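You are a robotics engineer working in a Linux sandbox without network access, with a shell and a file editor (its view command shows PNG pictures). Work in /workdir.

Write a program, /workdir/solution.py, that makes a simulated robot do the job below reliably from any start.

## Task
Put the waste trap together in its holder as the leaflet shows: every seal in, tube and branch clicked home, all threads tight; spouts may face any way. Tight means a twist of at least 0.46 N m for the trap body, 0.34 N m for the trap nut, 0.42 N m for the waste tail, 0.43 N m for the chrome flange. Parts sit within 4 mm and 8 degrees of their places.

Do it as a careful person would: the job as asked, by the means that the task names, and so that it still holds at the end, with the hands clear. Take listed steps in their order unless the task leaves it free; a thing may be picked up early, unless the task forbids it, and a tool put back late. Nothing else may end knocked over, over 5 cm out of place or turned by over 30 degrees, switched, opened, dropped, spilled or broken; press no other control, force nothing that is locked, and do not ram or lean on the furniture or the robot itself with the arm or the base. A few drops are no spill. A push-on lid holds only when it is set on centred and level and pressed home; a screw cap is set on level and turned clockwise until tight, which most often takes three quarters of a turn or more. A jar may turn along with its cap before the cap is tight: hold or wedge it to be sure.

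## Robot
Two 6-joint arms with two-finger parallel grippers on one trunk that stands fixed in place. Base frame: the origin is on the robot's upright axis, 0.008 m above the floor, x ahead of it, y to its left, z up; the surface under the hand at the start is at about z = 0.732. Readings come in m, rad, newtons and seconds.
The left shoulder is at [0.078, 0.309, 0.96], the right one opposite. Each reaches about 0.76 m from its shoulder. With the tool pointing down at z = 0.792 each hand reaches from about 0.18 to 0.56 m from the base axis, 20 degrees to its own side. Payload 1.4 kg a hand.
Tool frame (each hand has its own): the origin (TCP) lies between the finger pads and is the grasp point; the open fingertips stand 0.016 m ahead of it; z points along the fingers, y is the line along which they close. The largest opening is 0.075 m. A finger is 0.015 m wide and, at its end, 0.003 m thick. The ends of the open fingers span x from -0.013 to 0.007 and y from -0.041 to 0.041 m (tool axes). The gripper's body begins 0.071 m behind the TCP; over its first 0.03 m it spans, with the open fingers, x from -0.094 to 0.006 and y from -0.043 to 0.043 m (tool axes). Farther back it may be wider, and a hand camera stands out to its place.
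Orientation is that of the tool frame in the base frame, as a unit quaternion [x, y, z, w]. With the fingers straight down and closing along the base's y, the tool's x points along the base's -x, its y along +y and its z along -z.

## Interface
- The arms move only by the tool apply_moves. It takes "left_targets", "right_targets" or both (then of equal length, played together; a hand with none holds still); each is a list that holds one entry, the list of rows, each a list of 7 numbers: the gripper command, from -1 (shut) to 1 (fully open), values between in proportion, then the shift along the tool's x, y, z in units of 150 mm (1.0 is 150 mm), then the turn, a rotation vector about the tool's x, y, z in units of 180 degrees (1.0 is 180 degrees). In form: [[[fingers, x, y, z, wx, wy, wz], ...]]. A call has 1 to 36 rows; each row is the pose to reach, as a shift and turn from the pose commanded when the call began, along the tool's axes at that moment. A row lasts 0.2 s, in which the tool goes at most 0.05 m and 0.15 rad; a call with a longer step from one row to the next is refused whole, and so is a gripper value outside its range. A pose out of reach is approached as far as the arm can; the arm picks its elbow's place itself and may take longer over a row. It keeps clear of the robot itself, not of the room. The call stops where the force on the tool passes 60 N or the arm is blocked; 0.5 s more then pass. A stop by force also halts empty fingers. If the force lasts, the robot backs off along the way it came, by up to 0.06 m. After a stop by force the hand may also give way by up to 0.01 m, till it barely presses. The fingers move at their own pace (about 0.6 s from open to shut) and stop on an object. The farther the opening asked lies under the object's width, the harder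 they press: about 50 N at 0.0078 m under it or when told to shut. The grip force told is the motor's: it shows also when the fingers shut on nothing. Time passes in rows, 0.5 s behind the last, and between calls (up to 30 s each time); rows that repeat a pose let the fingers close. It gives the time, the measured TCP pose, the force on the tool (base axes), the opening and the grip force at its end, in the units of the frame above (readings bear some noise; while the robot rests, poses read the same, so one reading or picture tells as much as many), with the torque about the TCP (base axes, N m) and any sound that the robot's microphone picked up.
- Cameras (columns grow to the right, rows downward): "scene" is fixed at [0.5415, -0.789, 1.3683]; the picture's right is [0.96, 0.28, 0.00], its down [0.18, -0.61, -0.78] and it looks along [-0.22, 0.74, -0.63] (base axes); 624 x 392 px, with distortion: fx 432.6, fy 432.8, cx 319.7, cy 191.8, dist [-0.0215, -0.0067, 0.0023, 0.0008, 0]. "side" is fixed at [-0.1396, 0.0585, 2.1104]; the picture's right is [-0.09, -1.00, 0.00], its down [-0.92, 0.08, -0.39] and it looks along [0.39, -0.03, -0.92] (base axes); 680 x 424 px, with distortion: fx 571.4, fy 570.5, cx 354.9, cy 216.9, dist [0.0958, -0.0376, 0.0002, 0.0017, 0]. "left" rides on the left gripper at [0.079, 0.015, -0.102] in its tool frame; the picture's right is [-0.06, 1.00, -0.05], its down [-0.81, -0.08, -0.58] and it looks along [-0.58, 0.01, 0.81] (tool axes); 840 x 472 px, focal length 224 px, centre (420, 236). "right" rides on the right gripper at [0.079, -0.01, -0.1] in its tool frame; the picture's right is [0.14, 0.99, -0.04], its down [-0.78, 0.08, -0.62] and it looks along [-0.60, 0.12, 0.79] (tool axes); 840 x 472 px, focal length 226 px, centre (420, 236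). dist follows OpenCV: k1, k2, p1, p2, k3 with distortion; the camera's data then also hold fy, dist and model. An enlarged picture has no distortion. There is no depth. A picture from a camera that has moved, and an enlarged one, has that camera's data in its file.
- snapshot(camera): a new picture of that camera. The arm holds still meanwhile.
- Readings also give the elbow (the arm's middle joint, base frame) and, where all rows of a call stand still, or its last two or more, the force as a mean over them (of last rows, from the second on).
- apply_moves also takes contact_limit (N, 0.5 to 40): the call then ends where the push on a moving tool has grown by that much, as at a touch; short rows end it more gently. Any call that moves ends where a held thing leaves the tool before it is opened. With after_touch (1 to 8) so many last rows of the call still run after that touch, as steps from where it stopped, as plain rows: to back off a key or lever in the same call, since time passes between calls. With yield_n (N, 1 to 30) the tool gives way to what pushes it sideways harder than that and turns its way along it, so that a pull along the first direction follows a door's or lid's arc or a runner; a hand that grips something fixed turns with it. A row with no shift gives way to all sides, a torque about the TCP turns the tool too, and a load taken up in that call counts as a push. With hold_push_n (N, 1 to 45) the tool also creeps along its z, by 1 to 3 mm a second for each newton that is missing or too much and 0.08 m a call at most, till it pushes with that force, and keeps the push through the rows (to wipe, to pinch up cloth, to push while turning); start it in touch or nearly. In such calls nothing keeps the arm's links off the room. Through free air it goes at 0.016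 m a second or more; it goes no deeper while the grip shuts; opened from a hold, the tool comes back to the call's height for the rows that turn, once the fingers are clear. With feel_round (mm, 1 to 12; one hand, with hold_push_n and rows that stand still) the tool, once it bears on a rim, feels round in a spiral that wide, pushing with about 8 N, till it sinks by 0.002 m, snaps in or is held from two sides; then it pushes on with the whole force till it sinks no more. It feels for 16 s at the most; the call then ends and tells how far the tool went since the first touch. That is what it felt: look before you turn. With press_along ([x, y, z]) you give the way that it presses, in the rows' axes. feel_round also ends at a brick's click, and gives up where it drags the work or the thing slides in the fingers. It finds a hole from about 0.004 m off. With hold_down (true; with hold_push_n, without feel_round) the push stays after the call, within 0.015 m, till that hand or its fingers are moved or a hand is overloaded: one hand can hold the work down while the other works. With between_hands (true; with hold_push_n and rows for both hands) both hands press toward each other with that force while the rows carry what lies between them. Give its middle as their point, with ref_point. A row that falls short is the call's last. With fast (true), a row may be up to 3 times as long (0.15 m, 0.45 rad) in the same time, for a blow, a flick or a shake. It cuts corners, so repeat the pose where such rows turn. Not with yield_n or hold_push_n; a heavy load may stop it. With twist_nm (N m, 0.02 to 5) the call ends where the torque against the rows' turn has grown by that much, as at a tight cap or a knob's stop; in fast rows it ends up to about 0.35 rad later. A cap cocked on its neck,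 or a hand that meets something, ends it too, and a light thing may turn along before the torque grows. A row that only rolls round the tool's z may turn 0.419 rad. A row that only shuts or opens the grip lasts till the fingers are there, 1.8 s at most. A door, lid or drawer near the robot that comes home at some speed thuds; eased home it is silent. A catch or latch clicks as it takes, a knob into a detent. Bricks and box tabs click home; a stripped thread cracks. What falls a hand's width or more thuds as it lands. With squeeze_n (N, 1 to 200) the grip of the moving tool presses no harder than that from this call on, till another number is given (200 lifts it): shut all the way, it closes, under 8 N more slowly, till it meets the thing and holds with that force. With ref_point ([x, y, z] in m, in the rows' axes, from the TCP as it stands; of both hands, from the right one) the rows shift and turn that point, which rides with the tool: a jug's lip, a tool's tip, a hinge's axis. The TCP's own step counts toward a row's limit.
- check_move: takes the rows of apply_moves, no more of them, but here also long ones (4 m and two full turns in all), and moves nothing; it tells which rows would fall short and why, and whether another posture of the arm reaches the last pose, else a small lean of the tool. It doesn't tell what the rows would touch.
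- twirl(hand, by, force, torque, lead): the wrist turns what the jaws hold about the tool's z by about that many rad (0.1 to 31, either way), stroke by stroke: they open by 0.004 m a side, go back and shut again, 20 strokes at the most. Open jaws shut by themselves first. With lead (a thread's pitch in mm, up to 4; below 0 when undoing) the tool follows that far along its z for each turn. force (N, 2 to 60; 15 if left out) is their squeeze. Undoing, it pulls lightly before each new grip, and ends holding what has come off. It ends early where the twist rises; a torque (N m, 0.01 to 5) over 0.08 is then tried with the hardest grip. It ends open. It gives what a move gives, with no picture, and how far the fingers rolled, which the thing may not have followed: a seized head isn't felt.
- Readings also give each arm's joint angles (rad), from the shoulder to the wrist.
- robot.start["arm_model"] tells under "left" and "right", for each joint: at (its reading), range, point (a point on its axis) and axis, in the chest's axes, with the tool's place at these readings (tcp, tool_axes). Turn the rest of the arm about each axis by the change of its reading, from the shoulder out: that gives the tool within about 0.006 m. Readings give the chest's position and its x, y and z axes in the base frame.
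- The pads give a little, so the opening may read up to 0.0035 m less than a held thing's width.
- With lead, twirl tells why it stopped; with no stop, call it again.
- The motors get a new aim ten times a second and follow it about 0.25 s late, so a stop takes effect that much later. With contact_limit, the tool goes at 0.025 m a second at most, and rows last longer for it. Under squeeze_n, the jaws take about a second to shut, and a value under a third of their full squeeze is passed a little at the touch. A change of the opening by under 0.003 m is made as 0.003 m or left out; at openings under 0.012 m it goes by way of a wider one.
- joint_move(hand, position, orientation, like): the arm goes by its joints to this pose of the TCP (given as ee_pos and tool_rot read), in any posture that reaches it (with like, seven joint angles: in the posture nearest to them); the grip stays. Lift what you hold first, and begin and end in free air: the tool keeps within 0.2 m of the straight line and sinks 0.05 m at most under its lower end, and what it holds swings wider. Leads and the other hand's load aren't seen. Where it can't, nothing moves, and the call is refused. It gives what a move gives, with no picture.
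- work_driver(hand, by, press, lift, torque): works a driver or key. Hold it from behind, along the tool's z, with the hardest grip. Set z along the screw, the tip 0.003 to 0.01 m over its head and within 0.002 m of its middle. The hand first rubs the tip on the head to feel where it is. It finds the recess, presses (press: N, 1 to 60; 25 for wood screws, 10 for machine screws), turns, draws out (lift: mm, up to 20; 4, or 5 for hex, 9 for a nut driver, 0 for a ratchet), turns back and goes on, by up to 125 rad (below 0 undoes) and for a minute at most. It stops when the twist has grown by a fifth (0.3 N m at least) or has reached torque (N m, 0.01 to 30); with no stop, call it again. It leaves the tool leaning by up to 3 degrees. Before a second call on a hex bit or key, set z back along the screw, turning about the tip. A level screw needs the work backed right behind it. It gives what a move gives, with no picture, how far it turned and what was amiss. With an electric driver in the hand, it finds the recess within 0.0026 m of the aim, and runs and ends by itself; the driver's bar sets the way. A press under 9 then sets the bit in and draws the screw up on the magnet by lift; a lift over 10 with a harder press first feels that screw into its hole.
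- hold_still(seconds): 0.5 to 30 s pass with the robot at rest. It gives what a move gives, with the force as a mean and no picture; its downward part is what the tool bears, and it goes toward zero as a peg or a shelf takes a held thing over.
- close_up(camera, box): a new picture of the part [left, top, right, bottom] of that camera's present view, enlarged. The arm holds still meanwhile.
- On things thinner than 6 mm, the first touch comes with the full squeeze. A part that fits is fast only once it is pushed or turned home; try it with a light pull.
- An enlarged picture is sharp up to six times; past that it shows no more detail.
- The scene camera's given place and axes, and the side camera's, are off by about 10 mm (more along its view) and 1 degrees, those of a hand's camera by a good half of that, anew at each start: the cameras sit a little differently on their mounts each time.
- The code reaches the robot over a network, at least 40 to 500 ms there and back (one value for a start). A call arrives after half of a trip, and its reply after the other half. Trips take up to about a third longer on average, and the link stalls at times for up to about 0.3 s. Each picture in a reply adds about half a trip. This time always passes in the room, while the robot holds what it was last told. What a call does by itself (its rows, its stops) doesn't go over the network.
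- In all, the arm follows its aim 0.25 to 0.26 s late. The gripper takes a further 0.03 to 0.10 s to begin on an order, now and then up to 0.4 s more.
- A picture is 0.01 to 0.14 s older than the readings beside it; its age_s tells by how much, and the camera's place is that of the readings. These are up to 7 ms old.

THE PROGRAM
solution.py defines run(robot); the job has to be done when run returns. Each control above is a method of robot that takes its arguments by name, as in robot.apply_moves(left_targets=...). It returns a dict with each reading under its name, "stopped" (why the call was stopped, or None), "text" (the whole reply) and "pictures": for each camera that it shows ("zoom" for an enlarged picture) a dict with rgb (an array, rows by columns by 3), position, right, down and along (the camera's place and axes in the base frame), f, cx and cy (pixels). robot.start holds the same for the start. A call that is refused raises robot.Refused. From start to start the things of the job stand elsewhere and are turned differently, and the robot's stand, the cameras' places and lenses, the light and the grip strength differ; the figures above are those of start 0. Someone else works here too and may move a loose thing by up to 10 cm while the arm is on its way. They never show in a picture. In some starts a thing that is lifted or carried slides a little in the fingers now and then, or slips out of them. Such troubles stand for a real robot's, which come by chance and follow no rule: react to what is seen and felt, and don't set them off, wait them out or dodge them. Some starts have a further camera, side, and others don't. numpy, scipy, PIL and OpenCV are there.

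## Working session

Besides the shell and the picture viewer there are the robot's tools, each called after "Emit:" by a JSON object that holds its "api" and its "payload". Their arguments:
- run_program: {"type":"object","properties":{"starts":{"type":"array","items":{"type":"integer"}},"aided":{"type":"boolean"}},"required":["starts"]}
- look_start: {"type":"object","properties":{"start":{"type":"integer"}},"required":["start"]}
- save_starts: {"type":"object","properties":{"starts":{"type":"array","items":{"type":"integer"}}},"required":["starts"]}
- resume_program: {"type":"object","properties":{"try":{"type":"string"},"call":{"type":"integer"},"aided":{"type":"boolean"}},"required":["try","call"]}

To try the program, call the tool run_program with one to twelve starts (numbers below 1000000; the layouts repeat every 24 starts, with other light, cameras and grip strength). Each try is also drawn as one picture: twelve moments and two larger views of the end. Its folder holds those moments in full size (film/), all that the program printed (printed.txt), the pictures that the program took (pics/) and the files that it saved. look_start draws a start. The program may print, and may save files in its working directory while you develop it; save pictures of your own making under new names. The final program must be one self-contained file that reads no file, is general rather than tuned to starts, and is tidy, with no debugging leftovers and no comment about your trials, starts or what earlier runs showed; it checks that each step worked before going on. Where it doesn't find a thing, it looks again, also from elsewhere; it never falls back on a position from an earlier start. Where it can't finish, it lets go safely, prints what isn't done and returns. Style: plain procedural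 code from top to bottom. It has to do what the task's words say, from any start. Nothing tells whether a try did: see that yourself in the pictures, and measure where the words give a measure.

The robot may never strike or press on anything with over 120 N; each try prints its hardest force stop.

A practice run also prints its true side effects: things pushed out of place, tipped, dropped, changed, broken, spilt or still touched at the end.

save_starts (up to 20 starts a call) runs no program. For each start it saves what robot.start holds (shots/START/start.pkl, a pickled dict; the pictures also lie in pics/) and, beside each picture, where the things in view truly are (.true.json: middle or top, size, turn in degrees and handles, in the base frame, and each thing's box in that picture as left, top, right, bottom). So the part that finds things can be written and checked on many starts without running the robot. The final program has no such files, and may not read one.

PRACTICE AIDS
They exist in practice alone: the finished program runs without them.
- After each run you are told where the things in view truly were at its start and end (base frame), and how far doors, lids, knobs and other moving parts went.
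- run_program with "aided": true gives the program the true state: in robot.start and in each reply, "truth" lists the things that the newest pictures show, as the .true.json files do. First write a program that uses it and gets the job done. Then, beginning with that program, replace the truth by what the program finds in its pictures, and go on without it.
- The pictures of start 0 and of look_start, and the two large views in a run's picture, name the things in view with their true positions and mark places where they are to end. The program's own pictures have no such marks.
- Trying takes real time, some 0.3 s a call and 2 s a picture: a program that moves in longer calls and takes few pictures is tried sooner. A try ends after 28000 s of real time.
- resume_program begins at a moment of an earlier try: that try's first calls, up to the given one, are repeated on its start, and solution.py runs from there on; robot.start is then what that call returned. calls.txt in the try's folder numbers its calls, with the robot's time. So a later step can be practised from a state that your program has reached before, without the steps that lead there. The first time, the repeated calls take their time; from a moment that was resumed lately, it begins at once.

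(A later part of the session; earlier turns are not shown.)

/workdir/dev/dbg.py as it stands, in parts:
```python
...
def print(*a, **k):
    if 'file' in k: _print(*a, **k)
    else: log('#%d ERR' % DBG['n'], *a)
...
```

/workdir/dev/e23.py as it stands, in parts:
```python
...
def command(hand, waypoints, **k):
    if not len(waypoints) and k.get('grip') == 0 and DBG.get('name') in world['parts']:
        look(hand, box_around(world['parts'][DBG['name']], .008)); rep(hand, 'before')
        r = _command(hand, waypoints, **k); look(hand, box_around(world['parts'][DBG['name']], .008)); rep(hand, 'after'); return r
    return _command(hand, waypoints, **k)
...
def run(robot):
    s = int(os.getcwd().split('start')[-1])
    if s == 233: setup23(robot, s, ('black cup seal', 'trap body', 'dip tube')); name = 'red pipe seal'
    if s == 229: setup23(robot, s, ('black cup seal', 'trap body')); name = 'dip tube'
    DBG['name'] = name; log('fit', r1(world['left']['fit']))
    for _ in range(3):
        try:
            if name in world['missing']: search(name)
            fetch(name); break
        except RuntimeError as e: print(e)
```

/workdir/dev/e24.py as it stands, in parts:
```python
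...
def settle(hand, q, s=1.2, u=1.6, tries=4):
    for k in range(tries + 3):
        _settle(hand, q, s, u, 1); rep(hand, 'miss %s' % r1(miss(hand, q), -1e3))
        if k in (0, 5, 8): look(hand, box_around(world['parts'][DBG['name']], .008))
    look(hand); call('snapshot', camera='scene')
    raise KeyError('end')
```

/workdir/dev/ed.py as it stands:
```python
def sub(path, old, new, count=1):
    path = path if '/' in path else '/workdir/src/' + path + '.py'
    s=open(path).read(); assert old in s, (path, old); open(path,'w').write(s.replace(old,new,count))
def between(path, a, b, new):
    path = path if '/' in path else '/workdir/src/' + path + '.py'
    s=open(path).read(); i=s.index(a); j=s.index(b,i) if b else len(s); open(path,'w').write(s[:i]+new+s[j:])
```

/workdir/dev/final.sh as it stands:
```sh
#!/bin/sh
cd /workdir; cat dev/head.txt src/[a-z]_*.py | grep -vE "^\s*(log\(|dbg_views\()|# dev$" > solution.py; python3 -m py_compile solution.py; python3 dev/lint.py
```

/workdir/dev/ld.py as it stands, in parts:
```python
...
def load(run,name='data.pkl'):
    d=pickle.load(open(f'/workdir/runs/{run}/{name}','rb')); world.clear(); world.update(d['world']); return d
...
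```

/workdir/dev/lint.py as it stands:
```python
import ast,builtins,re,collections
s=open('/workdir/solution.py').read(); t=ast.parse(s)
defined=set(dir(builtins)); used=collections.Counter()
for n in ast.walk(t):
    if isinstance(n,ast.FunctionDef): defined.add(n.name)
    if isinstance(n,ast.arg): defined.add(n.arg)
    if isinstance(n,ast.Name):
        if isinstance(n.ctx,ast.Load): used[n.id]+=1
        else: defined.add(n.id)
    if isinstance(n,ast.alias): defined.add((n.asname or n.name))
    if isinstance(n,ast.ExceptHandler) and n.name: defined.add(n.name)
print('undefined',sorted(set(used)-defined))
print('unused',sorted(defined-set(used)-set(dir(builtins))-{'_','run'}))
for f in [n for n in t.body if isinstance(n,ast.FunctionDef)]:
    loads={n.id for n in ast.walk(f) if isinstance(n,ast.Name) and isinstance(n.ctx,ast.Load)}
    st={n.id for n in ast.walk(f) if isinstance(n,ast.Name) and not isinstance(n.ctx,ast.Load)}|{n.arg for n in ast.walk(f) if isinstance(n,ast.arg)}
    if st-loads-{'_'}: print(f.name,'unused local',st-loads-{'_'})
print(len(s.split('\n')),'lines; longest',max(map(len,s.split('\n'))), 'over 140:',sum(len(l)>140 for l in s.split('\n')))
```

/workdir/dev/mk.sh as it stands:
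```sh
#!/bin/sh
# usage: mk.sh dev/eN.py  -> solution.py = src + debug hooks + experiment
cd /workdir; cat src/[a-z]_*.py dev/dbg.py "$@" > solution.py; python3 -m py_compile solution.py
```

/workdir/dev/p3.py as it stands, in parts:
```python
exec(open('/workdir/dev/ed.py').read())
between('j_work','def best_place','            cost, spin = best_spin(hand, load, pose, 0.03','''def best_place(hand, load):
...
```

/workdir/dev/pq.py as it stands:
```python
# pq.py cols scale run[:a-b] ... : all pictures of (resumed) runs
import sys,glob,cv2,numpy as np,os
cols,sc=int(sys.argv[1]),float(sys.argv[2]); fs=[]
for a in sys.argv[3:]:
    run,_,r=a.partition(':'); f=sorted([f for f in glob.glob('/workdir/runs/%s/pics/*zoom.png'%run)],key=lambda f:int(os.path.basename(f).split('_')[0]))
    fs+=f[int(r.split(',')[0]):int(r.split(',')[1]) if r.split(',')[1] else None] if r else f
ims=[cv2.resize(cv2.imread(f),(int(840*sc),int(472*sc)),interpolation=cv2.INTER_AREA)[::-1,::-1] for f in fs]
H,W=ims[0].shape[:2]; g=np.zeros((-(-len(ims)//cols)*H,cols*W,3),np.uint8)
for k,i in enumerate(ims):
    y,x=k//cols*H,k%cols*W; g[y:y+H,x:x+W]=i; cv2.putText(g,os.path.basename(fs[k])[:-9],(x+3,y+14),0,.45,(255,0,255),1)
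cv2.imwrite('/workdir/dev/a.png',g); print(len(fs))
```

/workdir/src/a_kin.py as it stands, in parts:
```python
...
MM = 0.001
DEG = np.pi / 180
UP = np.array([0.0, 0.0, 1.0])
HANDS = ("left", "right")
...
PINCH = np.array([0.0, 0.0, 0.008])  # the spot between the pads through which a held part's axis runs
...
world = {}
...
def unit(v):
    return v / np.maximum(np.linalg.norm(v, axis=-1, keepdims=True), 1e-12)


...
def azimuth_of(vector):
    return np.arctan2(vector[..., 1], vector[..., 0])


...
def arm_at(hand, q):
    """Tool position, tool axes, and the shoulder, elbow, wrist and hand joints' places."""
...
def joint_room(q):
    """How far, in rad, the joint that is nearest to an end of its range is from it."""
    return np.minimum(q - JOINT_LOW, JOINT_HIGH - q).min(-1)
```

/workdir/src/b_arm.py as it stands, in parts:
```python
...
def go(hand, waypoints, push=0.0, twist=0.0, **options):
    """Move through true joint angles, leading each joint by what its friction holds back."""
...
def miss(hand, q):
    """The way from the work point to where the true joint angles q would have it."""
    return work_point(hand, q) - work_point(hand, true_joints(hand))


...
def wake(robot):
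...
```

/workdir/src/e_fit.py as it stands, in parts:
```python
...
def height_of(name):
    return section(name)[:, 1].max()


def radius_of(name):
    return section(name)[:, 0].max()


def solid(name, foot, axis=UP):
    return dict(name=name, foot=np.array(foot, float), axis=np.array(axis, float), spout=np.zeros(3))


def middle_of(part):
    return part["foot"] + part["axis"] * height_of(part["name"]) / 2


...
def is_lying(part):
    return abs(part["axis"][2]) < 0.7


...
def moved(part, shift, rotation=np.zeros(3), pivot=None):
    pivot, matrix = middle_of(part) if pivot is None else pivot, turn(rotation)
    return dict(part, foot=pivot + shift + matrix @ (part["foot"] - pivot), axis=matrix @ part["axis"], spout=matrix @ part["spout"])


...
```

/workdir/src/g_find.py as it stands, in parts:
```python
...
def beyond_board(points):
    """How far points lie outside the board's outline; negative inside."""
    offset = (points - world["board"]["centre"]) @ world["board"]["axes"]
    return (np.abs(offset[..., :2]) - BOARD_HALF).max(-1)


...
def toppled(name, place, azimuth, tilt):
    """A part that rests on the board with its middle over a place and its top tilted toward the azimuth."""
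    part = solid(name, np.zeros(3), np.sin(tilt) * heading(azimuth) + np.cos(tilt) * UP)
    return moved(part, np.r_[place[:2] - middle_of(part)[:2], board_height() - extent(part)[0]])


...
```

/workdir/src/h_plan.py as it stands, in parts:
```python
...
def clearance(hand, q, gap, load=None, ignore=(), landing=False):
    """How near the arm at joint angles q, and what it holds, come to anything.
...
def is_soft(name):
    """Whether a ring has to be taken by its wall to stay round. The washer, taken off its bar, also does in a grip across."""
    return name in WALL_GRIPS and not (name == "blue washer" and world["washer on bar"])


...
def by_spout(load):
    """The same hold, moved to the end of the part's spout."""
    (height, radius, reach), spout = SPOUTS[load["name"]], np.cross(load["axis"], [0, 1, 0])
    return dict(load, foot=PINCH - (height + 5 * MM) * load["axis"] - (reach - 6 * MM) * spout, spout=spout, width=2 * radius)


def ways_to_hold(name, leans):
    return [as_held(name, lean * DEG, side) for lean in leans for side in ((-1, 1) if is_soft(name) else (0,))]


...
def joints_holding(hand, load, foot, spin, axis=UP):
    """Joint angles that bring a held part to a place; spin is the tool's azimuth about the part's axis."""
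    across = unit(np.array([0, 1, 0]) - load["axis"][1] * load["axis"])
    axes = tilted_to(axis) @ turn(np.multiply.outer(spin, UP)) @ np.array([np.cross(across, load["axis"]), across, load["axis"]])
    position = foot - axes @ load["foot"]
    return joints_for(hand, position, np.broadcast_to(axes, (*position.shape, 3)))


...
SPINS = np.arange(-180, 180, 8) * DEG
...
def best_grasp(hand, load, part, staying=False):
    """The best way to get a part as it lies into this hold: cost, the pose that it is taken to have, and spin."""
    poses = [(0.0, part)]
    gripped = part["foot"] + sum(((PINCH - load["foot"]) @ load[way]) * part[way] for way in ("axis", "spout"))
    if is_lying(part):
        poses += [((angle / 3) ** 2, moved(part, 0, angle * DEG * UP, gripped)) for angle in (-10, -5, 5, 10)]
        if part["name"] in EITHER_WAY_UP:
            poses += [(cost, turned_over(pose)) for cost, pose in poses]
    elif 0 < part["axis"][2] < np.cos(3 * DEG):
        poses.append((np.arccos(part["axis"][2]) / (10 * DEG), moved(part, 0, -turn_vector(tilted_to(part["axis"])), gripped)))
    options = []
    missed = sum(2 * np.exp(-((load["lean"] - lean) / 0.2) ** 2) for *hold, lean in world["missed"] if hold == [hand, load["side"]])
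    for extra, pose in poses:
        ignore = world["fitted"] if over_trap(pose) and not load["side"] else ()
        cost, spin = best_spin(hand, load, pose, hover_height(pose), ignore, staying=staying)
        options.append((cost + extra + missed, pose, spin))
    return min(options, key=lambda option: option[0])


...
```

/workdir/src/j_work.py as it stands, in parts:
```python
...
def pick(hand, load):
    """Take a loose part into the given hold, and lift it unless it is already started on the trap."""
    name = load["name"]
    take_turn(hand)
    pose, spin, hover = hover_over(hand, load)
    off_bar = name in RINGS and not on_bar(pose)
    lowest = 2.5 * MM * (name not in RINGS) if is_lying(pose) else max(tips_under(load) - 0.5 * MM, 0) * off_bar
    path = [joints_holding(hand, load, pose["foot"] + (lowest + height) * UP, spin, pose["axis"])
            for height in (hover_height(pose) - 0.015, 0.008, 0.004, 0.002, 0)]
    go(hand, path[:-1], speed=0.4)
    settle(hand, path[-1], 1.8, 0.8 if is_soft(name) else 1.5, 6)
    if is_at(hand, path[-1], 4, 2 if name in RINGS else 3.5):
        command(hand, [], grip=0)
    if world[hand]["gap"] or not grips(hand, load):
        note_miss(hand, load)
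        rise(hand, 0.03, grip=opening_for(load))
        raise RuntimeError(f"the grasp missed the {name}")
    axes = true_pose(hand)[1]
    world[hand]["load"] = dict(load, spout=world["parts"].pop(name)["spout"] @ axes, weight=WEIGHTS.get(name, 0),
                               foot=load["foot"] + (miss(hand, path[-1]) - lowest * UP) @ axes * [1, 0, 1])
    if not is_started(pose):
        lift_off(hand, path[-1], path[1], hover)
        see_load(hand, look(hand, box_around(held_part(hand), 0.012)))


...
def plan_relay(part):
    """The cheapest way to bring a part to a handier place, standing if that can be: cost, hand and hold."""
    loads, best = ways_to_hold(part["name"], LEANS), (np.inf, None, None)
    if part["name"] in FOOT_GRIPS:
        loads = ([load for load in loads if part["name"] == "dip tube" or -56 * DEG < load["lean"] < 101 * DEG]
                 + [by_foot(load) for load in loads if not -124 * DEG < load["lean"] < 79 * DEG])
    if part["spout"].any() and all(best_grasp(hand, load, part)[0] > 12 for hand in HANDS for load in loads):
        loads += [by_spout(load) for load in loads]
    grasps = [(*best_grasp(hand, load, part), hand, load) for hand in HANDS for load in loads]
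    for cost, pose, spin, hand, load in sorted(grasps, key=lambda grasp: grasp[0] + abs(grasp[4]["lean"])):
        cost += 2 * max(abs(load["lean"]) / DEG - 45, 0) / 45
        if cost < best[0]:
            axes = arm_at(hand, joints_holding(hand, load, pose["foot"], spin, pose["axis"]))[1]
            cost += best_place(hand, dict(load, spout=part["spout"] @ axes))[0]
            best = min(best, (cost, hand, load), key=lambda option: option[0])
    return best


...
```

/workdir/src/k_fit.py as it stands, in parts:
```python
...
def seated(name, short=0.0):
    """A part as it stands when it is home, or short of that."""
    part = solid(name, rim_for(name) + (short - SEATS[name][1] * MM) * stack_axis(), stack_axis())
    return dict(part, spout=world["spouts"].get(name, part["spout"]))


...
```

View /workdir/dev/a.png

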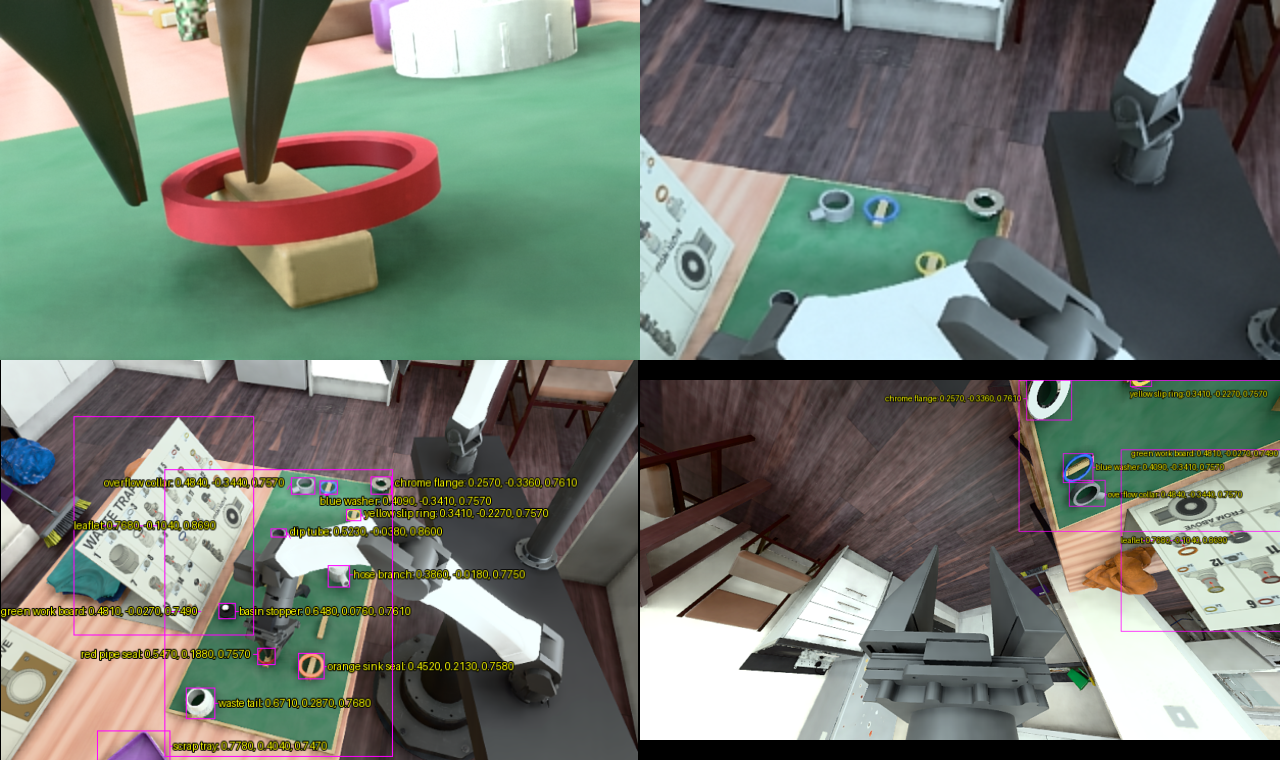

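```bash
cd /workdir && cat runs/047_*/printed.txt runs/060_*/printed.txt runs/067_*/printed.txt | sort | uniq -c | sort -rn | head -40; echo; grep -l "missed the red" runs/0[4-6]*/printed.txt runs/04*/log.txt 2>/dev/null | while read f; do echo $f $(grep -c "missed the red" $f); done; grep -h -A2 "PICK red" runs/04[1-6]*/log.txt | grep -E "settle|ERR" | cut -c1-70 | awk 'NR%1==0' | paste - - | head -50
```

```text
     31 The trap is put together.
     13 Mishap: the trap does not stand as it did.
      9 Mishap: the yellow slip ring would not start on the dip tube.
      8 Mishap: the grasp missed the red pipe seal.
      6 Mishap: the trap is not upright in its holder.
      4 Mishap: the basin stopper is nowhere to be seen.
      3 Mishap: the trap body is not where it was.
      3 Mishap: the dip tube is not where it was.
      3 Mishap: the basin stopper is not where it was.
      2 Stopped: the yellow slip ring could not be fitted. Not done: yellow slip ring, trap nut, hose branch, blue washer, waste tail, overflow collar, orange sink seal, chrome flange, basin stopper.
      2 Mishap: the trap nut is not where it was.
      2 Mishap: the trap body slipped out of the fingers.
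      2 Mishap: the overflow collar slipped out of the fingers.
      2 Mishap: the orange sink seal slipped out of the fingers.
      2 Mishap: the hose branch slipped out of the fingers.
      2 Mishap: the hose branch is not where it was.
      2 Mishap: the grasp missed the blue washer.
      2 Mishap: the dip tube is out of reach.
      1 Stopped: the trap body could not be fitted. Not done: trap body, dip tube, red pipe seal, yellow slip ring, trap nut, hose branch, blue washer, waste tail, overflow collar, orange sink seal, chrome flange, basin stopper.
      1 Stopped: the dip tube could not be fitted. Not done: dip tube, red pipe seal, yellow slip ring, trap nut, hose branch, blue washer, waste tail, overflow collar, orange sink seal, chrome flange, basin stopper.
      1 Stopped: the basin stopper could not be fitted. Not done: basin stopper.
      1 Mishap: the trap nut does not sit in its place.
      1 Mishap: the trap nut does not get tight.
      1 Mishap: the red pipe seal cannot be gripped as planned.
      1 Mishap: the overflow collar is not where it was.
      1 Mishap: the orange sink seal is not where it was.
      1 Mishap: the orange sink seal does not sit in its place.
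      1 Mishap: the grasp missed the yellow slip ring.
      1 Mishap: the grasp missed the orange sink seal.
      1 Mishap: the grasp missed the hose branch.
      1 Mishap: the grasp missed the dip tube.
      1 Mishap: the grasp missed the basin stopper.
      1 Mishap: the dip tube slipped out of the fingers.
      1 Mishap: the blue washer slipped out of the fingers.
      1 Mishap: the basin stopper slipped out of the fingers.
      1 Mishap: the basin stopper does not sit in its place.
      1 Mishap: the basin stopper cannot be gripped as planned.
      1 Mishap: something is in the right arm's way.
      1 Mishap: something is in the left arm's way.

runs/047_start206/printed.txt 1
runs/047_start209/printed.txt 1
runs/060_start215/printed.txt 1
runs/067_start233/printed.txt 5
runs/041_start23/log.txt 2
runs/042_start55/log.txt 1
runs/042_start63/log.txt 1
runs/043_start87/log.txt 1
runs/046_start137/log.txt 2
  settle 4 [-1.9, -0.4, 3.6] [-0.1, -0.3, -0.7]	  settle 4 [-2.5, 0.2, 2.0] [0.3, -0.7, 0.5]
  settle 6 [4.4, -1.3, 7.3] [0.1, -1.3, 0.2]	  settle 6 [4.1, -0.5, 8.1] [2.4, 0.0, 5.3]
#254 ERR Mishap: the grasp missed the red pipe seal.	  settle 6 [-0.6, -1.9, 2.8] [-0.3, -1.3, 2.6]
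#266 ERR Mishap: the grasp missed the red pipe seal.	  settle 2 [-0.0, 0.5, 4.5] [-0.1, -0.2, -0.7]
  settle 6 [-0.5, 0.2, 3.1] [-1.4, -1.0, 1.3]	  settle 1 [0.9, -0.6, 3.8] [-0.7, -0.5, -0.1]
  settle 1 [-0.8, 0.5, 1.7] [-0.6, 0.3, -0.1]	#242 ERR Mishap: the red pipe seal is not where it was.
  settle 2 [0.9, 1.1, 5.8] [-0.6, 0.7, -0.6]	  settle 4 [4.9, 1.1, 6.9] [-0.7, -0.2, -0.8]
  settle 6 [1.4, -0.3, 5.8] [1.8, -1.5, 1.4]	  settle 2 [0.5, -0.2, 2.8] [-0.9, 0.6, 0.2]
  settle 1 [3.2, -0.6, 3.0] [-0.3, -0.3, 0.4]	  settle 1 [-1.6, -0.2, 1.8] [-0.7, -0.0, -0.1]
  settle 6 [-1.1, 0.8, 1.6] [-1.0, -0.1, 1.2]	  settle 2 [-0.3, 0.6, 2.9] [-0.7, -0.6, -0.3]
  settle 6 [-2.5, 0.2, 0.8] [2.3, -1.0, 1.5]	  settle 4 [0.4, 0.1, 5.5] [-0.5, 0.6, -0.3]
  settle 6 [3.7, -0.8, 7.4] [0.7, -0.5, 1.4]	  settle 2 [-3.6, -0.7, 0.1] [-0.4, -0.6, -0.6]
  settle 6 [2.7, -1.1, 6.6] [1.7, -2.0, 5.3]	#426 ERR Mishap: the grasp missed the red pipe seal.
  settle 4 [1.6, -0.2, 4.1] [-0.5, 0.2, 0.2]	  settle 2 [0.2, -0.8, 6.1] [0.7, -0.7, -0.8]
  settle 1 [2.5, -0.4, 6.6] [1.1, 1.1, 0.8]	  settle 2 [6.3, -0.9, 9.9] [-0.3, 0.2, 0.6]
  settle 5 [-0.3, -0.9, 2.0] [-0.0, -0.3, 0.2]	  settle 3 [2.0, -0.3, 4.8] [-0.3, -1.3, -0.8]
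  settle 6 [1.1, -0.6, 8.2] [2.7, -1.8, 6.7]	#373 ERR Mishap: the grasp missed the red pipe seal.
  settle 1 [0.7, 0.1, 3.7] [-0.4, -0.3, -0.2]	  settle 4 [-2.2, 0.2, 1.2] [0.4, 0.1, 0.7]
  settle 6 [-2.5, -0.3, 1.6] [-2.8, 0.0, 0.5]	  settle 3 [3.8, -0.5, 9.3] [-0.2, -0.1, -0.4]
  settle 1 [-3.0, 0.3, 0.8] [0.6, 0.1, 0.0]	  settle 4 [-0.2, 0.3, 4.9] [0.8, -0.1, -0.1]
  settle 2 [-1.0, -0.3, 1.4] [-0.5, 0.0, 0.6]	  settle 2 [5.4, -1.8, 7.2] [-0.5, 0.5, -0.6]
  settle 3 [1.4, 0.1, 3.3] [1.3, -0.1, 0.0]	  settle 6 [-0.6, 0.1, 4.1] [0.8, 0.3, 0.9]
  settle 2 [-2.0, -0.5, 1.9] [-0.7, 0.0, 0.7]	  settle 1 [1.7, -0.2, 8.0] [1.0, 0.4, 0.1]
  settle 2 [-1.9, -0.4, 1.7] [0.3, -0.3, -0.1]	  settle 6 [1.5, -1.2, 5.1] [1.1, 0.2, 3.3]
#229 ERR Mishap: the grasp missed the red pipe seal.	  settle 6 [3.0, -0.4, 9.3] [1.0, -0.2, 0.6]
  settle 1 [3.3, 0.8, 6.1] [-1.1, -0.4, -0.4]	  settle 4 [4.5, -1.5, 7.4] [-0.8, -0.8, -0.4]
  settle 6 [2.1, 0.5, 4.3] [0.9, -0.1, 2.0]	  settle 1 [2.4, -1.6, 5.6] [0.6, -0.1, -0.2]
  settle 2 [2.2, -0.3, 6.3] [-0.8, -0.1, -0.5]	  settle 3 [4.1, 0.8, 7.2] [-0.2, 0.1, -0.6]
  settle 5 [1.0, -0.4, 3.3] [1.7, -0.2, -0.4]	  settle 4 [6.1, -2.6, 12.0] [0.2, -0.4, -0.7]
  settle 2 [3.6, -1.0, 8.3] [0.4, 0.1, -0.0]	  settle 4 [1.9, 0.4, 5.7] [0.2, -0.3, 0.3]
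  settle 0 [-0.1, -0.8, 0.4] [-0.1, -0.8, 0.4]	  settle 1 [2.6, -0.7, 5.1] [-0.4, 0.1, 0.5]
  settle 2 [-4.3, -0.8, -0.8] [0.7, 0.8, 0.4]	  settle 1 [1.0, -0.5, 5.6] [0.6, -0.5, 0.6]
  settle 3 [6.4, 0.3, 9.8] [0.2, 0.0, 0.4]	  settle 3 [0.2, 1.1, 2.6] [-0.2, -0.1, -0.4]
  settle 1 [-5.4, 0.3, 0.4] [-0.1, 0.5, 0.5]	  settle 1 [-1.4, -0.6, 1.2] [-1.5, -0.2, -0.5]
  settle 0 [-1.7, 0.1, 0.3] [-1.7, 0.1, 0.3]	  settle 6 [5.5, 0.6, 8.0] [2.5, 1.2, 4.1]
#220 ERR Mishap: the grasp missed the red pipe seal.	  settle 6 [0.3, -0.4, 3.4] [-0.3, -2.3, 2.2]
#230 ERR Mishap: the grasp missed the red pipe seal.	  settle 2 [3.6, 0.7, 13.5] [0.1, 0.8, -0.1]
  settle 3 [0.4, 0.7, 1.0] [-0.2, -0.2, 0.2]	  settle 4 [3.3, 0.3, 5.5] [0.2, 0.3, 0.2]
  settle 3 [-1.7, -1.2, 2.2] [-0.1, 0.7, -0.4]	  settle 1 [3.7, -0.0, 7.5] [-0.8, -0.8, 0.5]
  settle 6 [-0.9, 0.9, 2.5] [-2.7, 0.3, -1.9]	  settle 3 [5.4, 0.3, 11.3] [0.9, -0.8, 0.6]
```

```bash
cd /workdir && grep -n "BOARD_STEP\|BAR_HEIGHT\|board_height()\|beyond_board" src/*.py | cut -c1-190; grep -n -A12 "^SECTIONS" src/d_shape.py | grep -i "tube\|red"; grep -n -B1 -A6 "def beyond_board" src/*.py; grep -n -A32 "^def lying_guesses" src/g_find.py; grep -n -A8 "^def toppled" src/*.py
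```

```text
src/d_shape.py:39:BAR_HEIGHT = 8 * MM
src/d_shape.py:49:BOARD_HALF, BOARD_STEP, BOARD_COLOUR = np.array([0.1725, 0.38]), 10 * MM, np.array([70, 120, 85])
src/g_find.py:113:    scores = [score.max() for score in standing_scores(views, area, [(name, z + BAR_HEIGHT) for z in heights for name in RINGS])]
src/g_find.py:175:def board_height():
src/g_find.py:179:def beyond_board(points):
src/g_find.py:192:            if near and beyond_board(guess["foot"]) < (0.08 if z < board_height() else 0.04):
src/g_find.py:201:    return moved(part, np.r_[place[:2] - middle_of(part)[:2], board_height() - extent(part)[0]])
src/g_find.py:209:    match *= beyond_board(cells) < 0.03
src/g_find.py:256:    feet = [(name, board_height() + BAR_HEIGHT * (name in RINGS)) for name in SECTIONS if name != "dip tube"]
src/h_plan.py:65:    over_board = centres[..., 2] - board_height() - radii
src/h_plan.py:91:        astray = np.maximum(beyond_board(places) + 0.04, 0).mean(1) * (state["load"] is not None)
src/h_plan.py:219:    support = board_height() + (0 if is_lying(pose) else max(tips_under(load) + 3 * MM, 0))
src/h_plan.py:242:    return part["foot"][2] > board_height() + BAR_HEIGHT / 2 and not over_trap(part)
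src/i_survey.py:46:    at_edge = is_lying(guess) and beyond_board(middle_of(guess)) > 0
src/i_survey.py:53:    feet = [(name, board_height() + raised) for raised in (0, -BOARD_STEP, BAR_HEIGHT)[:2 + (name in RINGS)]]
src/i_survey.py:91:        spots = [np.r_[last["foot"][:2], board_height()], *sorted(spots, key=lambda spot: np.linalg.norm(spot - last["foot"]))]
src/j_work.py:257:    worth = np.minimum(room, 0.035) - 0.5 * np.maximum(beyond_board(spots) + 0.09, 0)
15-    "dip tube": [(13.05, 0), (15, 0), (16, 1), (16, 69), (15, 70), (13.05, 70)],
16-    "red pipe seal": ring(17, 20, 5),
src/g_find.py-178-
src/g_find.py:179:def beyond_board(points):
src/g_find.py-180-    """How far points lie outside the board's outline; negative inside."""
src/g_find.py-181-    offset = (points - world["board"]["centre"]) @ world["board"]["axes"]
src/g_find.py-182-    return (np.abs(offset[..., :2]) - BOARD_HALF).max(-1)
src/g_find.py-183-
src/g_find.py-184-
src/g_find.py-185-def standing_guesses(feet, views, area, flipped=False):
204:def lying_guesses(name, views, area, known):
205-    """Guesses for a part that lies on its side, where its colour shows and no known part is."""
206-    tilts = np.multiply(TOPPLED.get(name, [90]), DEG)
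207-    cells = cell_places(area, middle_of(toppled(name, UP, 0.0, tilts[0]))[2])
208-    match = sum(weight * colour_match(name, [view], cells) for view, weight in zip(views, view_weights(views, area, cells[0, 0, 2])))
209-    match *= beyond_board(cells) < 0.03
210-    for shape in (shape for part in known for shape in cylinders_of(part)):
211-        match *= cylinder_distance(cells, *shape) > 3 * MM
212-    guesses = []
213-    for place, _ in peaks(cv2.GaussianBlur(np.float32(match), (0, 0), 8), area, 5):
214-        tries = [toppled(name, place, angle * DEG, tilt) for angle in range(0, 180 if name == "dip tube" else 360, 12) for tilt in tilts]
215-        near = best_views(views, tries[0], 5)
216-        if near:
217-            best = max((judge(guess, near, 2 * CELL) for guess in tries), key=lambda guess: guess["score"])
218-            tries = [moved(best, along * best["axis"] * [1, 1, 0], UP * angle * DEG)
219-                     for angle in (-8, -4, 0, 4, 8) for along in (-0.008, 0, 0.008)]
220-            guesses.append(max((judge(guess, near) for guess in tries), key=lambda guess: guess["score"]))
221-    return guesses
222-
223-
224-def share_out(guesses, known):
225-    """Choose among the guesses so that each part has its own place and the scores add up highest."""
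226-    def same_place(one, other):
227-        return np.linalg.norm((middle_of(one) - middle_of(other))[:2]) < 0.033
228-
229-    sites, names = [], sorted({guess["name"] for guess in guesses})
230-    for guess in sorted(guesses, key=lambda guess: -guess["score"]):
231-        if not any(same_place(guess, part) for part in known):
232-            site = next((site for site in sites if same_place(guess, next(iter(site.values())))), None)
233-            if site is None:
234-                sites.append(site := {})
235-            site.setdefault(guess["name"], guess)
236-    scores = np.reshape([site[name]["score"] if name in site else 0 for site in sites for name in names], (len(sites), len(names)))
src/g_find.py:198:def toppled(name, place, azimuth, tilt):
src/g_find.py-199-    """A part that rests on the board with its middle over a place and its top tilted toward the azimuth."""
src/g_find.py-200-    part = solid(name, np.zeros(3), np.sin(tilt) * heading(azimuth) + np.cos(tilt) * UP)
src/g_find.py-201-    return moved(part, np.r_[place[:2] - middle_of(part)[:2], board_height() - extent(part)[0]])
src/g_find.py-202-
src/g_find.py-203-
src/g_find.py-204-def lying_guesses(name, views, area, known):
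src/g_find.py-205-    """Guesses for a part that lies on its side, where its colour shows and no known part is."""
src/g_find.py-206-    tilts = np.multiply(TOPPLED.get(name, [90]), DEG)
```

```bash
cd /workdir && python3 - <<'EOF'
exec(open('/workdir/dev/ed.py').read())
sub('h_plan', '''def ways_to_hold(name, leans):''', '''def by_ends(name):
    """A hold on a lying tube's end faces, which needs no room beside it."""
    foot = PINCH + [0, -height_of(name) / 2, radius_of(name) - 4 * MM]
    return dict(solid(name, foot, np.array([0.0, 1.0, 0.0])), lean=90 * DEG, side=0, width=height_of(name))


def ways_to_hold(name, leans):''')
sub('h_plan', '''    across = unit(np.array([0, 1, 0]) - load["axis"][1] * load["axis"])
''', '''    reference = np.eye(3)[int(abs(load["axis"][1]) < 0.9)]
    across = unit(reference - (reference @ load["axis"]) * load["axis"])
''')
sub('j_work', '''    if part["spout"].any() and all(best_grasp(hand, load, part)[0] > 12 for hand in HANDS for load in loads):
        loads += [by_spout(load) for load in loads]
''', '''    fallbacks = [by_ends("dip tube")] if part["name"] == "dip tube" else [by_spout(load) for load in loads if part["spout"].any()]
    if fallbacks and all(best_grasp(hand, load, part)[0] > 12 for hand in HANDS for load in loads):
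        loads += fallbacks
''')
sub('j_work', '''    go(hand, path[:-1], speed=0.4)
    settle(''', '''    go(hand, path[:-1], speed=0.4)
    if is_soft(name) and not off_bar:
        settle(hand, path[-1], 1.8, 0.8, 3)
        if miss(hand, path[-1])[2] < -1.5 * MM:  # the inner finger may stand on the seal's bar
            command(hand, [], grip=load["width"] + 5 * MM)
    settle(''')
EOF
grep -n -A4 "^def solid" src/d_shape.py; grep -n "^PINCH" src/*.py
cat > dev/u41.py <<'EOF'
exec(open('/workdir/dev/ld.py').read())
import types
start=pickle.load(open('/workdir/shots/229/start.pkl','rb')); wake(types.SimpleNamespace(start=start))
world.update(pickle.load(open('/workdir/dev/w229.pkl','rb'))[1])
for n in ('black cup seal', 'trap body'):
    world['spouts'][n] = world['parts'][n]['spout']; world['parts'][n] = seated(n); world['fitted'].append(n)
B=world['board']; name='dip tube'
for far,aside,az in ((.188,.12,90),(.2025,.12,90),(.2025,.12,-90),(.208,.12,90),(.2025,0,90),(.2025,-.2,90),(.19,.3,90),(0,.4,0),(0.05,-.41,0)):
    p=toppled(name,B['centre']+B['axes']@[far,aside,0],azimuth_of(B['axes'][:,0])+az*DEG,90*DEG); p=moved(p,-.012*UP); world['parts'][name]=p
    t=time.time(); c,h,l=plan_relay(p); print(far,aside,az,round(c,1),h,l and (round(l['lean']/DEG),l['width']),[round(best_grasp(h,by_ends(name),p)[0],1) for h in HANDS],round(time.time()-t,1))
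EOF
python3 dev/u41.py
```

```text
src/a_kin.py:15:PINCH = np.array([0.0, 0.0, 0.008])  # the spot between the pads through which a held part's axis runs
0.188 0.12 90 inf None None [np.float64(inf), np.float64(inf)] 3.0
0.2025 0.12 90 25.2 left (90, np.float64(0.07)) [np.float64(14.8), np.float64(inf)] 3.0
0.2025 0.12 -90 inf None None [np.float64(inf), np.float64(inf)] 3.0
0.208 0.12 90 inf None None [np.float64(inf), np.float64(inf)] 2.6
0.2025 0 90 inf None None [np.float64(inf), np.float64(inf)] 2.7
0.2025 -0.2 90 12.3 right (90, np.float64(0.07)) [np.float64(inf), np.float64(1.9)] 2.4
0.19 0.3 90 25.6 left (90, np.float64(0.032)) [np.float64(0.1), np.float64(inf)] 2.9
0 0.4 0 11.7 left (90, np.float64(0.07)) [np.float64(1.4), np.float64(inf)] 2.5
0.05 -0.41 0 18.3 right (90, np.float64(0.07)) [np.float64(inf), np.float64(7.9)] 2.7
```

```bash
cd /workdir && cat > dev/u42.py <<'EOF'
exec(open('/workdir/dev/u41.py').read().split('for far,aside,az')[0])
for far,aside,az in ((.188,.12,90),(.2025,.12,90),(.2025,0,90)):
    p=toppled(name,B['centre']+B['axes']@[far,aside,0],azimuth_of(B['axes'][:,0])+az*DEG,90*DEG); world['parts'][name]=p; load=by_ends(name); hand='left'
    print(far,aside,np.round(middle_of(p),3))
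    for h in (0,.046):
        q=joints_holding(hand,load,p['foot']+h*UP,SPINS,p['axis']); z=arm_at(hand,q)[1][:,:,2]; x=arm_at(hand,q)[1][:,:,0]
        room=joint_room(q); ok=(z[:,2]<-.2)&(z[:,0]>-.1)
        print('  ',[(int(np.arccos(-a[2])/DEG),'up' if b[2]>0 else 'dn',round(float(r),2),int(c/MM)) for a,b,r,c in zip(z[ok],x[ok],room[ok],clearance(hand,q[ok],.075,None,[name],True))])
EOF
python3 dev/u42.py; cat src/a_kin.py | sed -n 1,30p | grep -n "JOINT"
```

```text
0.188 0.12 [0.691 0.207 0.754]
   [(74, 'dn', 0.63, -48), (66, 'dn', 0.9, -38), (58, 'dn', 1.0, -32), (50, 'dn', 0.82, -30), (42, 'dn', 0.55, -14), (34, 'dn', 0.06, 4), (26, 'dn', -0.21, 20), (18, 'dn', -0.21, 35), (10, 'dn', -0.21, 12), (2, 'dn', -0.21, -14), (5, 'up', -0.21, -26)]
   [(74, 'dn', 0.72, -29), (66, 'dn', 1.0, -30), (58, 'dn', 1.0, -10), (50, 'dn', 0.8, 10), (42, 'dn', 0.51, 31), (34, 'dn', -0.21, 40), (26, 'dn', -0.21, 63), (18, 'dn', -0.21, 47), (10, 'dn', -0.21, 14), (2, 'dn', -0.21, -10), (5, 'up', -0.21, -11)]
0.2025 0.12 [0.705 0.208 0.754]
   [(74, 'dn', 0.68, -48), (66, 'dn', 0.95, -25), (58, 'dn', 0.9, -28), (50, 'dn', 0.7, -28), (42, 'dn', 0.39, -14), (34, 'dn', -0.21, 4), (26, 'dn', -0.21, 19), (18, 'dn', -0.21, 34), (10, 'dn', -0.21, 12), (2, 'dn', -0.21, -15), (5, 'up', -0.21, -26)]
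   [(74, 'dn', 0.77, -28), (66, 'dn', 1.04, -28), (58, 'dn', 0.9, -10), (50, 'dn', 0.68, 10), (42, 'dn', 0.34, 28), (34, 'dn', -0.21, 38), (26, 'dn', -0.21, 61), (18, 'dn', -0.21, 47), (10, 'dn', -0.21, 14), (2, 'dn', -0.21, -11), (5, 'up', -0.21, -11)]
0.2025 0 [0.714 0.088 0.754]
   [(74, 'dn', 0.77, -48), (66, 'dn', 0.68, -36), (58, 'dn', 0.49, -34), (50, 'dn', 0.14, -33), (42, 'dn', -0.21, -37), (34, 'dn', -0.21, -31), (26, 'dn', -0.21, -12), (18, 'dn', -0.21, -16), (10, 'dn', -0.21, -32), (2, 'dn', -0.21, -26), (5, 'up', -0.21, -22)]
   [(74, 'dn', 0.83, -35), (66, 'dn', 0.71, -36), (58, 'dn', 0.5, -37), (50, 'dn', 0.09, -36), (42, 'dn', -0.21, -21), (34, 'dn', -0.21, -2), (26, 'dn', -0.21, 11), (18, 'dn', -0.21, -9), (10, 'dn', -0.21, -27), (2, 'dn', -0.21, -19), (5, 'up', -0.21, -15)]
20:JOINT_LOW = np.array([-2.0, -1.536, 0.45, -1.536, -1.536, -2.059])
21:JOINT_HIGH = np.array([2.0, 2.059, 3.054, 1.536, 1.536, 2.059])
```

```bash
cd /workdir && python3 - <<'EOF'
exec(open('/workdir/dev/ed.py').read())
sub('j_work', '''    fallbacks = [by_ends("dip tube")] if part["name"] == "dip tube" else [by_spout(load) for load in loads if part["spout"].any()]
    if fallbacks and all(best_grasp(hand, load, part)[0] > 12 for hand in HANDS for load in loads):
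        loads += fallbacks
''', '''    if part["spout"].any() and all(best_grasp(hand, load, part)[0] > 12 for hand in HANDS for load in loads):
        loads += [by_spout(load) for load in loads]
    if part["name"] == "dip tube" and all(best_grasp(hand, load, part)[0] == np.inf for hand in HANDS for load in loads):
        loads = [by_ends("dip tube")]
''')
sub('j_work', '''    path = [joints_holding(hand, load, pose["foot"] + (lowest + height) * UP, spin, pose["axis"])
''', '''    closing = arm_at(hand, hover)[1][:, 1]
    slant = -closing[2] * closing * [1, 1, 0]  # tilted fingers come in aslant, so that the lower one clears the part
    path = [joints_holding(hand, load, pose["foot"] + (lowest + height) * UP + min(height, 0.02) * slant, spin, pose["axis"])
''')
EOF
sed -i 's/            fetch(name); break/            (pick(*plan_relay(world["parts"][name])[1:]) if name == "dip tube" and ONLY else fetch(name)); break/; 1i ONLY = True' dev/e23.py
sed -i 's/^    for _ in range(3):$/    if s == 229: see_part("left", name)\n    for _ in range(3):/' dev/e23.py
sh dev/mk.sh dev/e23.py
```

```text
(no output)
```

Emit:
{"api": "resume_program", "payload": {"try": "067_start233", "call": 207, "aided": true}}

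```text
start 233: the program ran to its end; ended at 475 s after 33 calls; force stops 0; side effects: st taper is still touched; picture: runs/072_start233/film.png
truly, at the start (base frame, m): black cup seal middle [0.427, 0.116, 0.757], turned -104.0 degrees; red pipe seal middle [0.547, 0.188, 0.757], turned 79.0 degrees; yellow slip ring middle [0.341, -0.227, 0.757], turned -82.0 degrees; blue washer middle [0.409, -0.341, 0.757], turned 76.0 degrees; overflow collar middle [0.484, -0.344, 0.757], turned 33.0 degrees; orange sink seal middle [0.452, 0.213, 0.758], turned -104.0 degrees; basin stopper middle [0.648, 0.076, 0.761], turned -136.0 degrees; trap body middle [0.448, -0.239, 0.779], turned -77.0 degrees; dip tube middle [0.539, 0.111, 0.763], turned -97.0 degrees; trap nut middle [0.364, -0.136, 0.759], turned 15.0 degrees; hose branch middle [0.386, -0.018, 0.775], turned 112.0 degrees; waste tail middle [0.671, 0.287, 0.768], turned -89.0 degrees; chrome flange middle [0.257, -0.336, 0.761], turned 41.0 degrees; green work board middle [0.481, -0.027, 0.749], turned -104.0 degrees; trap cup middle [0.523, -0.038, 0.773], turned -104.0 degrees
truly, at the end (base frame, m): black cup seal middle [0.523, -0.038, 0.785], turned -155.0 degrees; red pipe seal middle [0.545, 0.188, 0.793], turned 83.0 degrees; yellow slip ring middle [0.341, -0.227, 0.757], turned -82.0 degrees; blue washer middle [0.409, -0.341, 0.757], turned 76.0 degrees; overflow collar middle [0.484, -0.344, 0.757], turned 33.0 degrees; orange sink seal middle [0.452, 0.213, 0.758], turned -104.0 degrees; basin stopper middle [0.648, 0.076, 0.761], turned -136.0 degrees; trap body middle [0.514, -0.03, 0.819], turned 139.0 degrees; dip tube middle [0.523, -0.038, 0.86], turned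 -109.0 degrees; trap nut middle [0.364, -0.136, 0.759], turned 15.0 degrees; hose branch middle [0.386, -0.018, 0.775], turned 112.0 degrees; waste tail middle [0.671, 0.287, 0.768], turned -89.0 degrees; chrome flange middle [0.257, -0.336, 0.761], turned 41.0 degrees; green work board middle [0.481, -0.027, 0.749], turned -104.0 degrees; trap cup middle [0.523, -0.038, 0.773], turned -106.0 degrees; scrap tray middle [0.778, 0.404, 0.747], turned -46.0 degrees
```

Emit:
{"api": "resume_program", "payload": {"try": "067_start229", "call": 173, "aided": true}}

```text
start 229: the program ran to its end; ended at 424 s after 28 calls; force stops 0; side effects: none; picture: runs/073_start229/film.png
truly, at the start (base frame, m): black cup seal middle [0.416, 0.184, 0.753], turned -86.0 degrees; red pipe seal middle [0.505, 0.292, 0.753], turned -93.0 degrees; yellow slip ring middle [0.439, -0.172, 0.753], turned 103.0 degrees; blue washer middle [0.539, -0.256, 0.753], turned 79.0 degrees; overflow collar middle [0.646, -0.24, 0.753], turned -20.0 degrees; orange sink seal middle [0.407, 0.283, 0.754], turned -92.0 degrees; basin stopper middle [0.544, 0.335, 0.756], turned 169.0 degrees; trap body middle [0.392, 0.077, 0.775], turned 122.0 degrees; dip tube middle [0.661, 0.191, 0.759], turned 166.0 degrees; trap nut middle [0.462, -0.068, 0.755], turned -145.0 degrees; hose branch middle [0.538, 0.17, 0.771], turned -95.0 degrees; waste tail middle [0.474, 0.407, 0.764], turned 2.0 degrees; chrome flange middle [0.477, -0.234, 0.757], turned 123.0 degrees; green work board middle [0.511, 0.065, 0.745], turned -86.0 degrees; trap cup middle [0.554, 0.068, 0.769], turned -86.0 degrees; numbered head middle [0.59, 0.654, 0.841], turned -86.0 degrees
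truly, at the end (base frame, m): black cup seal middle [0.554, 0.068, 0.781], turned -46.0 degrees; red pipe seal middle [0.505, 0.292, 0.753], turned -93.0 degrees; yellow slip ring middle [0.439, -0.172, 0.753], turned 103.0 degrees; blue washer middle [0.539, -0.256, 0.753], turned 79.0 degrees; overflow collar middle [0.646, -0.24, 0.753], turned -20.0 degrees; orange sink seal middle [0.407, 0.283, 0.754], turned -92.0 degrees; basin stopper middle [0.544, 0.335, 0.756], turned 169.0 degrees; trap body middle [0.56, 0.059, 0.815], turned -55.0 degrees; dip tube middle [0.704, 0.192, 0.747], turned 3.0 degrees; trap nut middle [0.462, -0.068, 0.755], turned -145.0 degrees; hose branch middle [0.538, 0.17, 0.771], turned -95.0 degrees; waste tail middle [0.474, 0.407, 0.764], turned 2.0 degrees; chrome flange middle [0.477, -0.234, 0.757], turned 123.0 degrees; leaflet middle [0.818, 0.085, 0.865], turned -86.0 degrees; trap cup middle [0.554, 0.068, 0.769], turned -88.0 degrees; green work board middle [0.511, 0.065, 0.745], turned -86.0 degrees
```

```bash
cd /workdir && sh dev/final.sh >/dev/null; cat runs/072_start233/log.txt | cut -c1-200; echo; cat runs/073_start229/log.txt | cut -c1-200; python3 dev/pq.py 4 0.38 072_start233 073_start229
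```

```text
fit [-1.3, 0.7, -0.6, -1.0, 0.4, -0.2, -1.9, 3.7, 3.1, -0.4, -0.1, 0.3, -0.0, 1.9, 2.9]
#2 PICK red pipe seal left lean 40 -1 t 438
#4 seen [547.2, 179.3, 751.3] over board 7.6 [0.01, -0.01, 1.0] T [0.547, 0.188, 0.757] 0
  settle 3 [5.3, -0.3, 8.8] [2.2, -0.0, 4.4]
  settle 6 [3.0, 0.3, 4.2] [2.8, 1.3, 4.3]
#16 ERR the grasp missed the red pipe seal
#16 PICK red pipe seal left lean 40 1 t 455
#18 seen [545.0, 177.8, 751.2] over board 7.4 [0.01, 0.01, 1.0] T [0.546, 0.188, 0.757] 0
  settle 3 [0.8, -0.7, 4.8] [0.4, -1.7, 2.1]
  settle 5 [-1.1, -2.1, -1.5] [-1.1, 0.1, 0.7]
#29 before l p [6.9, 232.9, 25.8] a-q [0.1, 0.7, 0.1, -0.3, -0.2, -0.1] F [-0.7, 0.3, 0.9] Tz 0.05 g 7.5 0.1  
#31 after l p [6.9, 232.9, 25.9] a-q [0.1, 0.9, -0.3, 0.1, -0.2, 0.1] F [0.1, -0.5, -0.1] Tz 0.0 g 3.1 54.6  
#33 picked gap 3.1 off [-0.3, -1.1, 0.6] [0.1, -2.0, -0.1]

fit [0.1, 0.1, -0.3, -0.9, 2.1, 0.0, -6.7, 0.5, -1.3, -0.1, -0.4, 0.6, 0.4, 1.8, 3.1]
#3 seen [671.5, 202.0, 751.8] over board -2.8 [-0.01, 1.0, -0.02] T [0.67, 0.191, 0.759] 90
#3 PICK dip tube left lean 65 0 t 379
#5 seen [673.2, 200.1, 753.3] over board -0.7 [-0.02, 1.0, 0.0] T [0.67, 0.191, 0.759] 90
  settle 6 [2.7, 3.3, 6.6] [2.1, -0.6, 1.9]
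#13 before l p [115.5, 146.5, 26.5] a-q [-0.2, 1.2, 0.1, 4.2, 1.8, 0.2] F [4.8, -0.2, 2.6] Tz -0.03 g 47.1 1.6  
#15 after l p [105.4, 148.2, 23.4] a-q [-0.2, 1.4, 0.3, 0.8, 1.0, 0.4] F [-1.3, 1.3, 0.5] Tz 0.04 g 0.0 38.1  
#16 ERR the grasp missed the dip tube
#16 PICK dip tube left lean 54 0 t 399
#18 seen [680.6, 197.9, 771.4] over board 15.5 [-0.09, 0.99, 0.06] T [0.704, 0.192, 0.747] 90
#20 seen [676.7, 197.7, 767.9] over board 11.2 [-0.11, 0.99, 0.08] T [0.704, 0.192, 0.747] 90
  settle 1 [1.7, -0.1, 7.6] [0.7, 0.1, 1.0]
#23 before l p [113.8, 146.0, 40.8] a-q [-0.2, 0.8, -0.5, -0.2, 0.6, -0.2] F [-1.2, -0.6, 0.8] Tz -0.02 g 47.4 0.0  
#25 after l p [114.5, 146.3, 41.1] a-q [-0.2, 0.8, -0.2, -0.5, 0.4, -0.1] F [-1.3, -0.4, 0.9] Tz -0.02 g 0.0 42.7  
#26 ERR the grasp missed the dip tube
#26 PICK dip tube left lean -45 0 t 415
#28 ERR the dip tube is not where it was
15
```

View /workdir/dev/a.png

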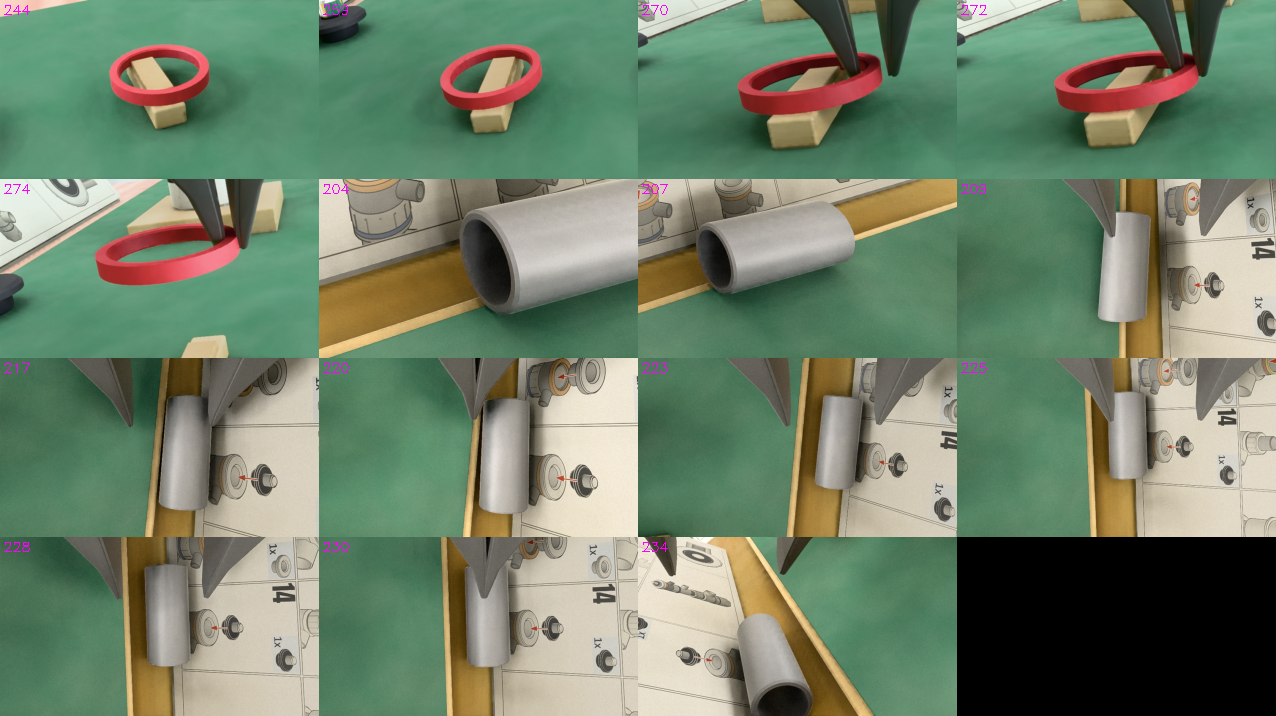

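```bash
cd /workdir && python3 - <<'EOF'
exec(open('/workdir/dev/ed.py').read())
sub('j_work', '''    if is_soft(name) and not off_bar:
        settle(hand, path[-1], 1.8, 0.8, 3)
        if miss(hand, path[-1])[2] < -1.5 * MM:  # the inner finger may stand on the seal's bar
''', '''    if name == "red pipe seal" and not off_bar:  # the inner finger has little room beside this seal's bar
        if miss(hand, path[-1])[2] < -4 * MM:
            settle(hand, (path[1] + path[2]) / 2, 1.2, 3, 3)
        settle(hand, path[-1], 1.8, 0.8, 3)
        if miss(hand, path[-1])[2] < -1.5 * MM:
''')
sub('h_plan', '''    poses = [(0.0, part)]
    gripped''', '''    if is_lying(part) and -0.02 < beyond_board(middle_of(part)) < 0.01:  # rather roll it inward than over the edge
        part = min((moved(part, side * MM * np.cross(part["axis"], UP)) for side in (-5, 5)), key=lambda pose: beyond_board(middle_of(pose)))
    poses = [(0.0, part)]
    gripped''')
EOF
sh dev/mk.sh dev/e23.py
```

```text
(no output)
```

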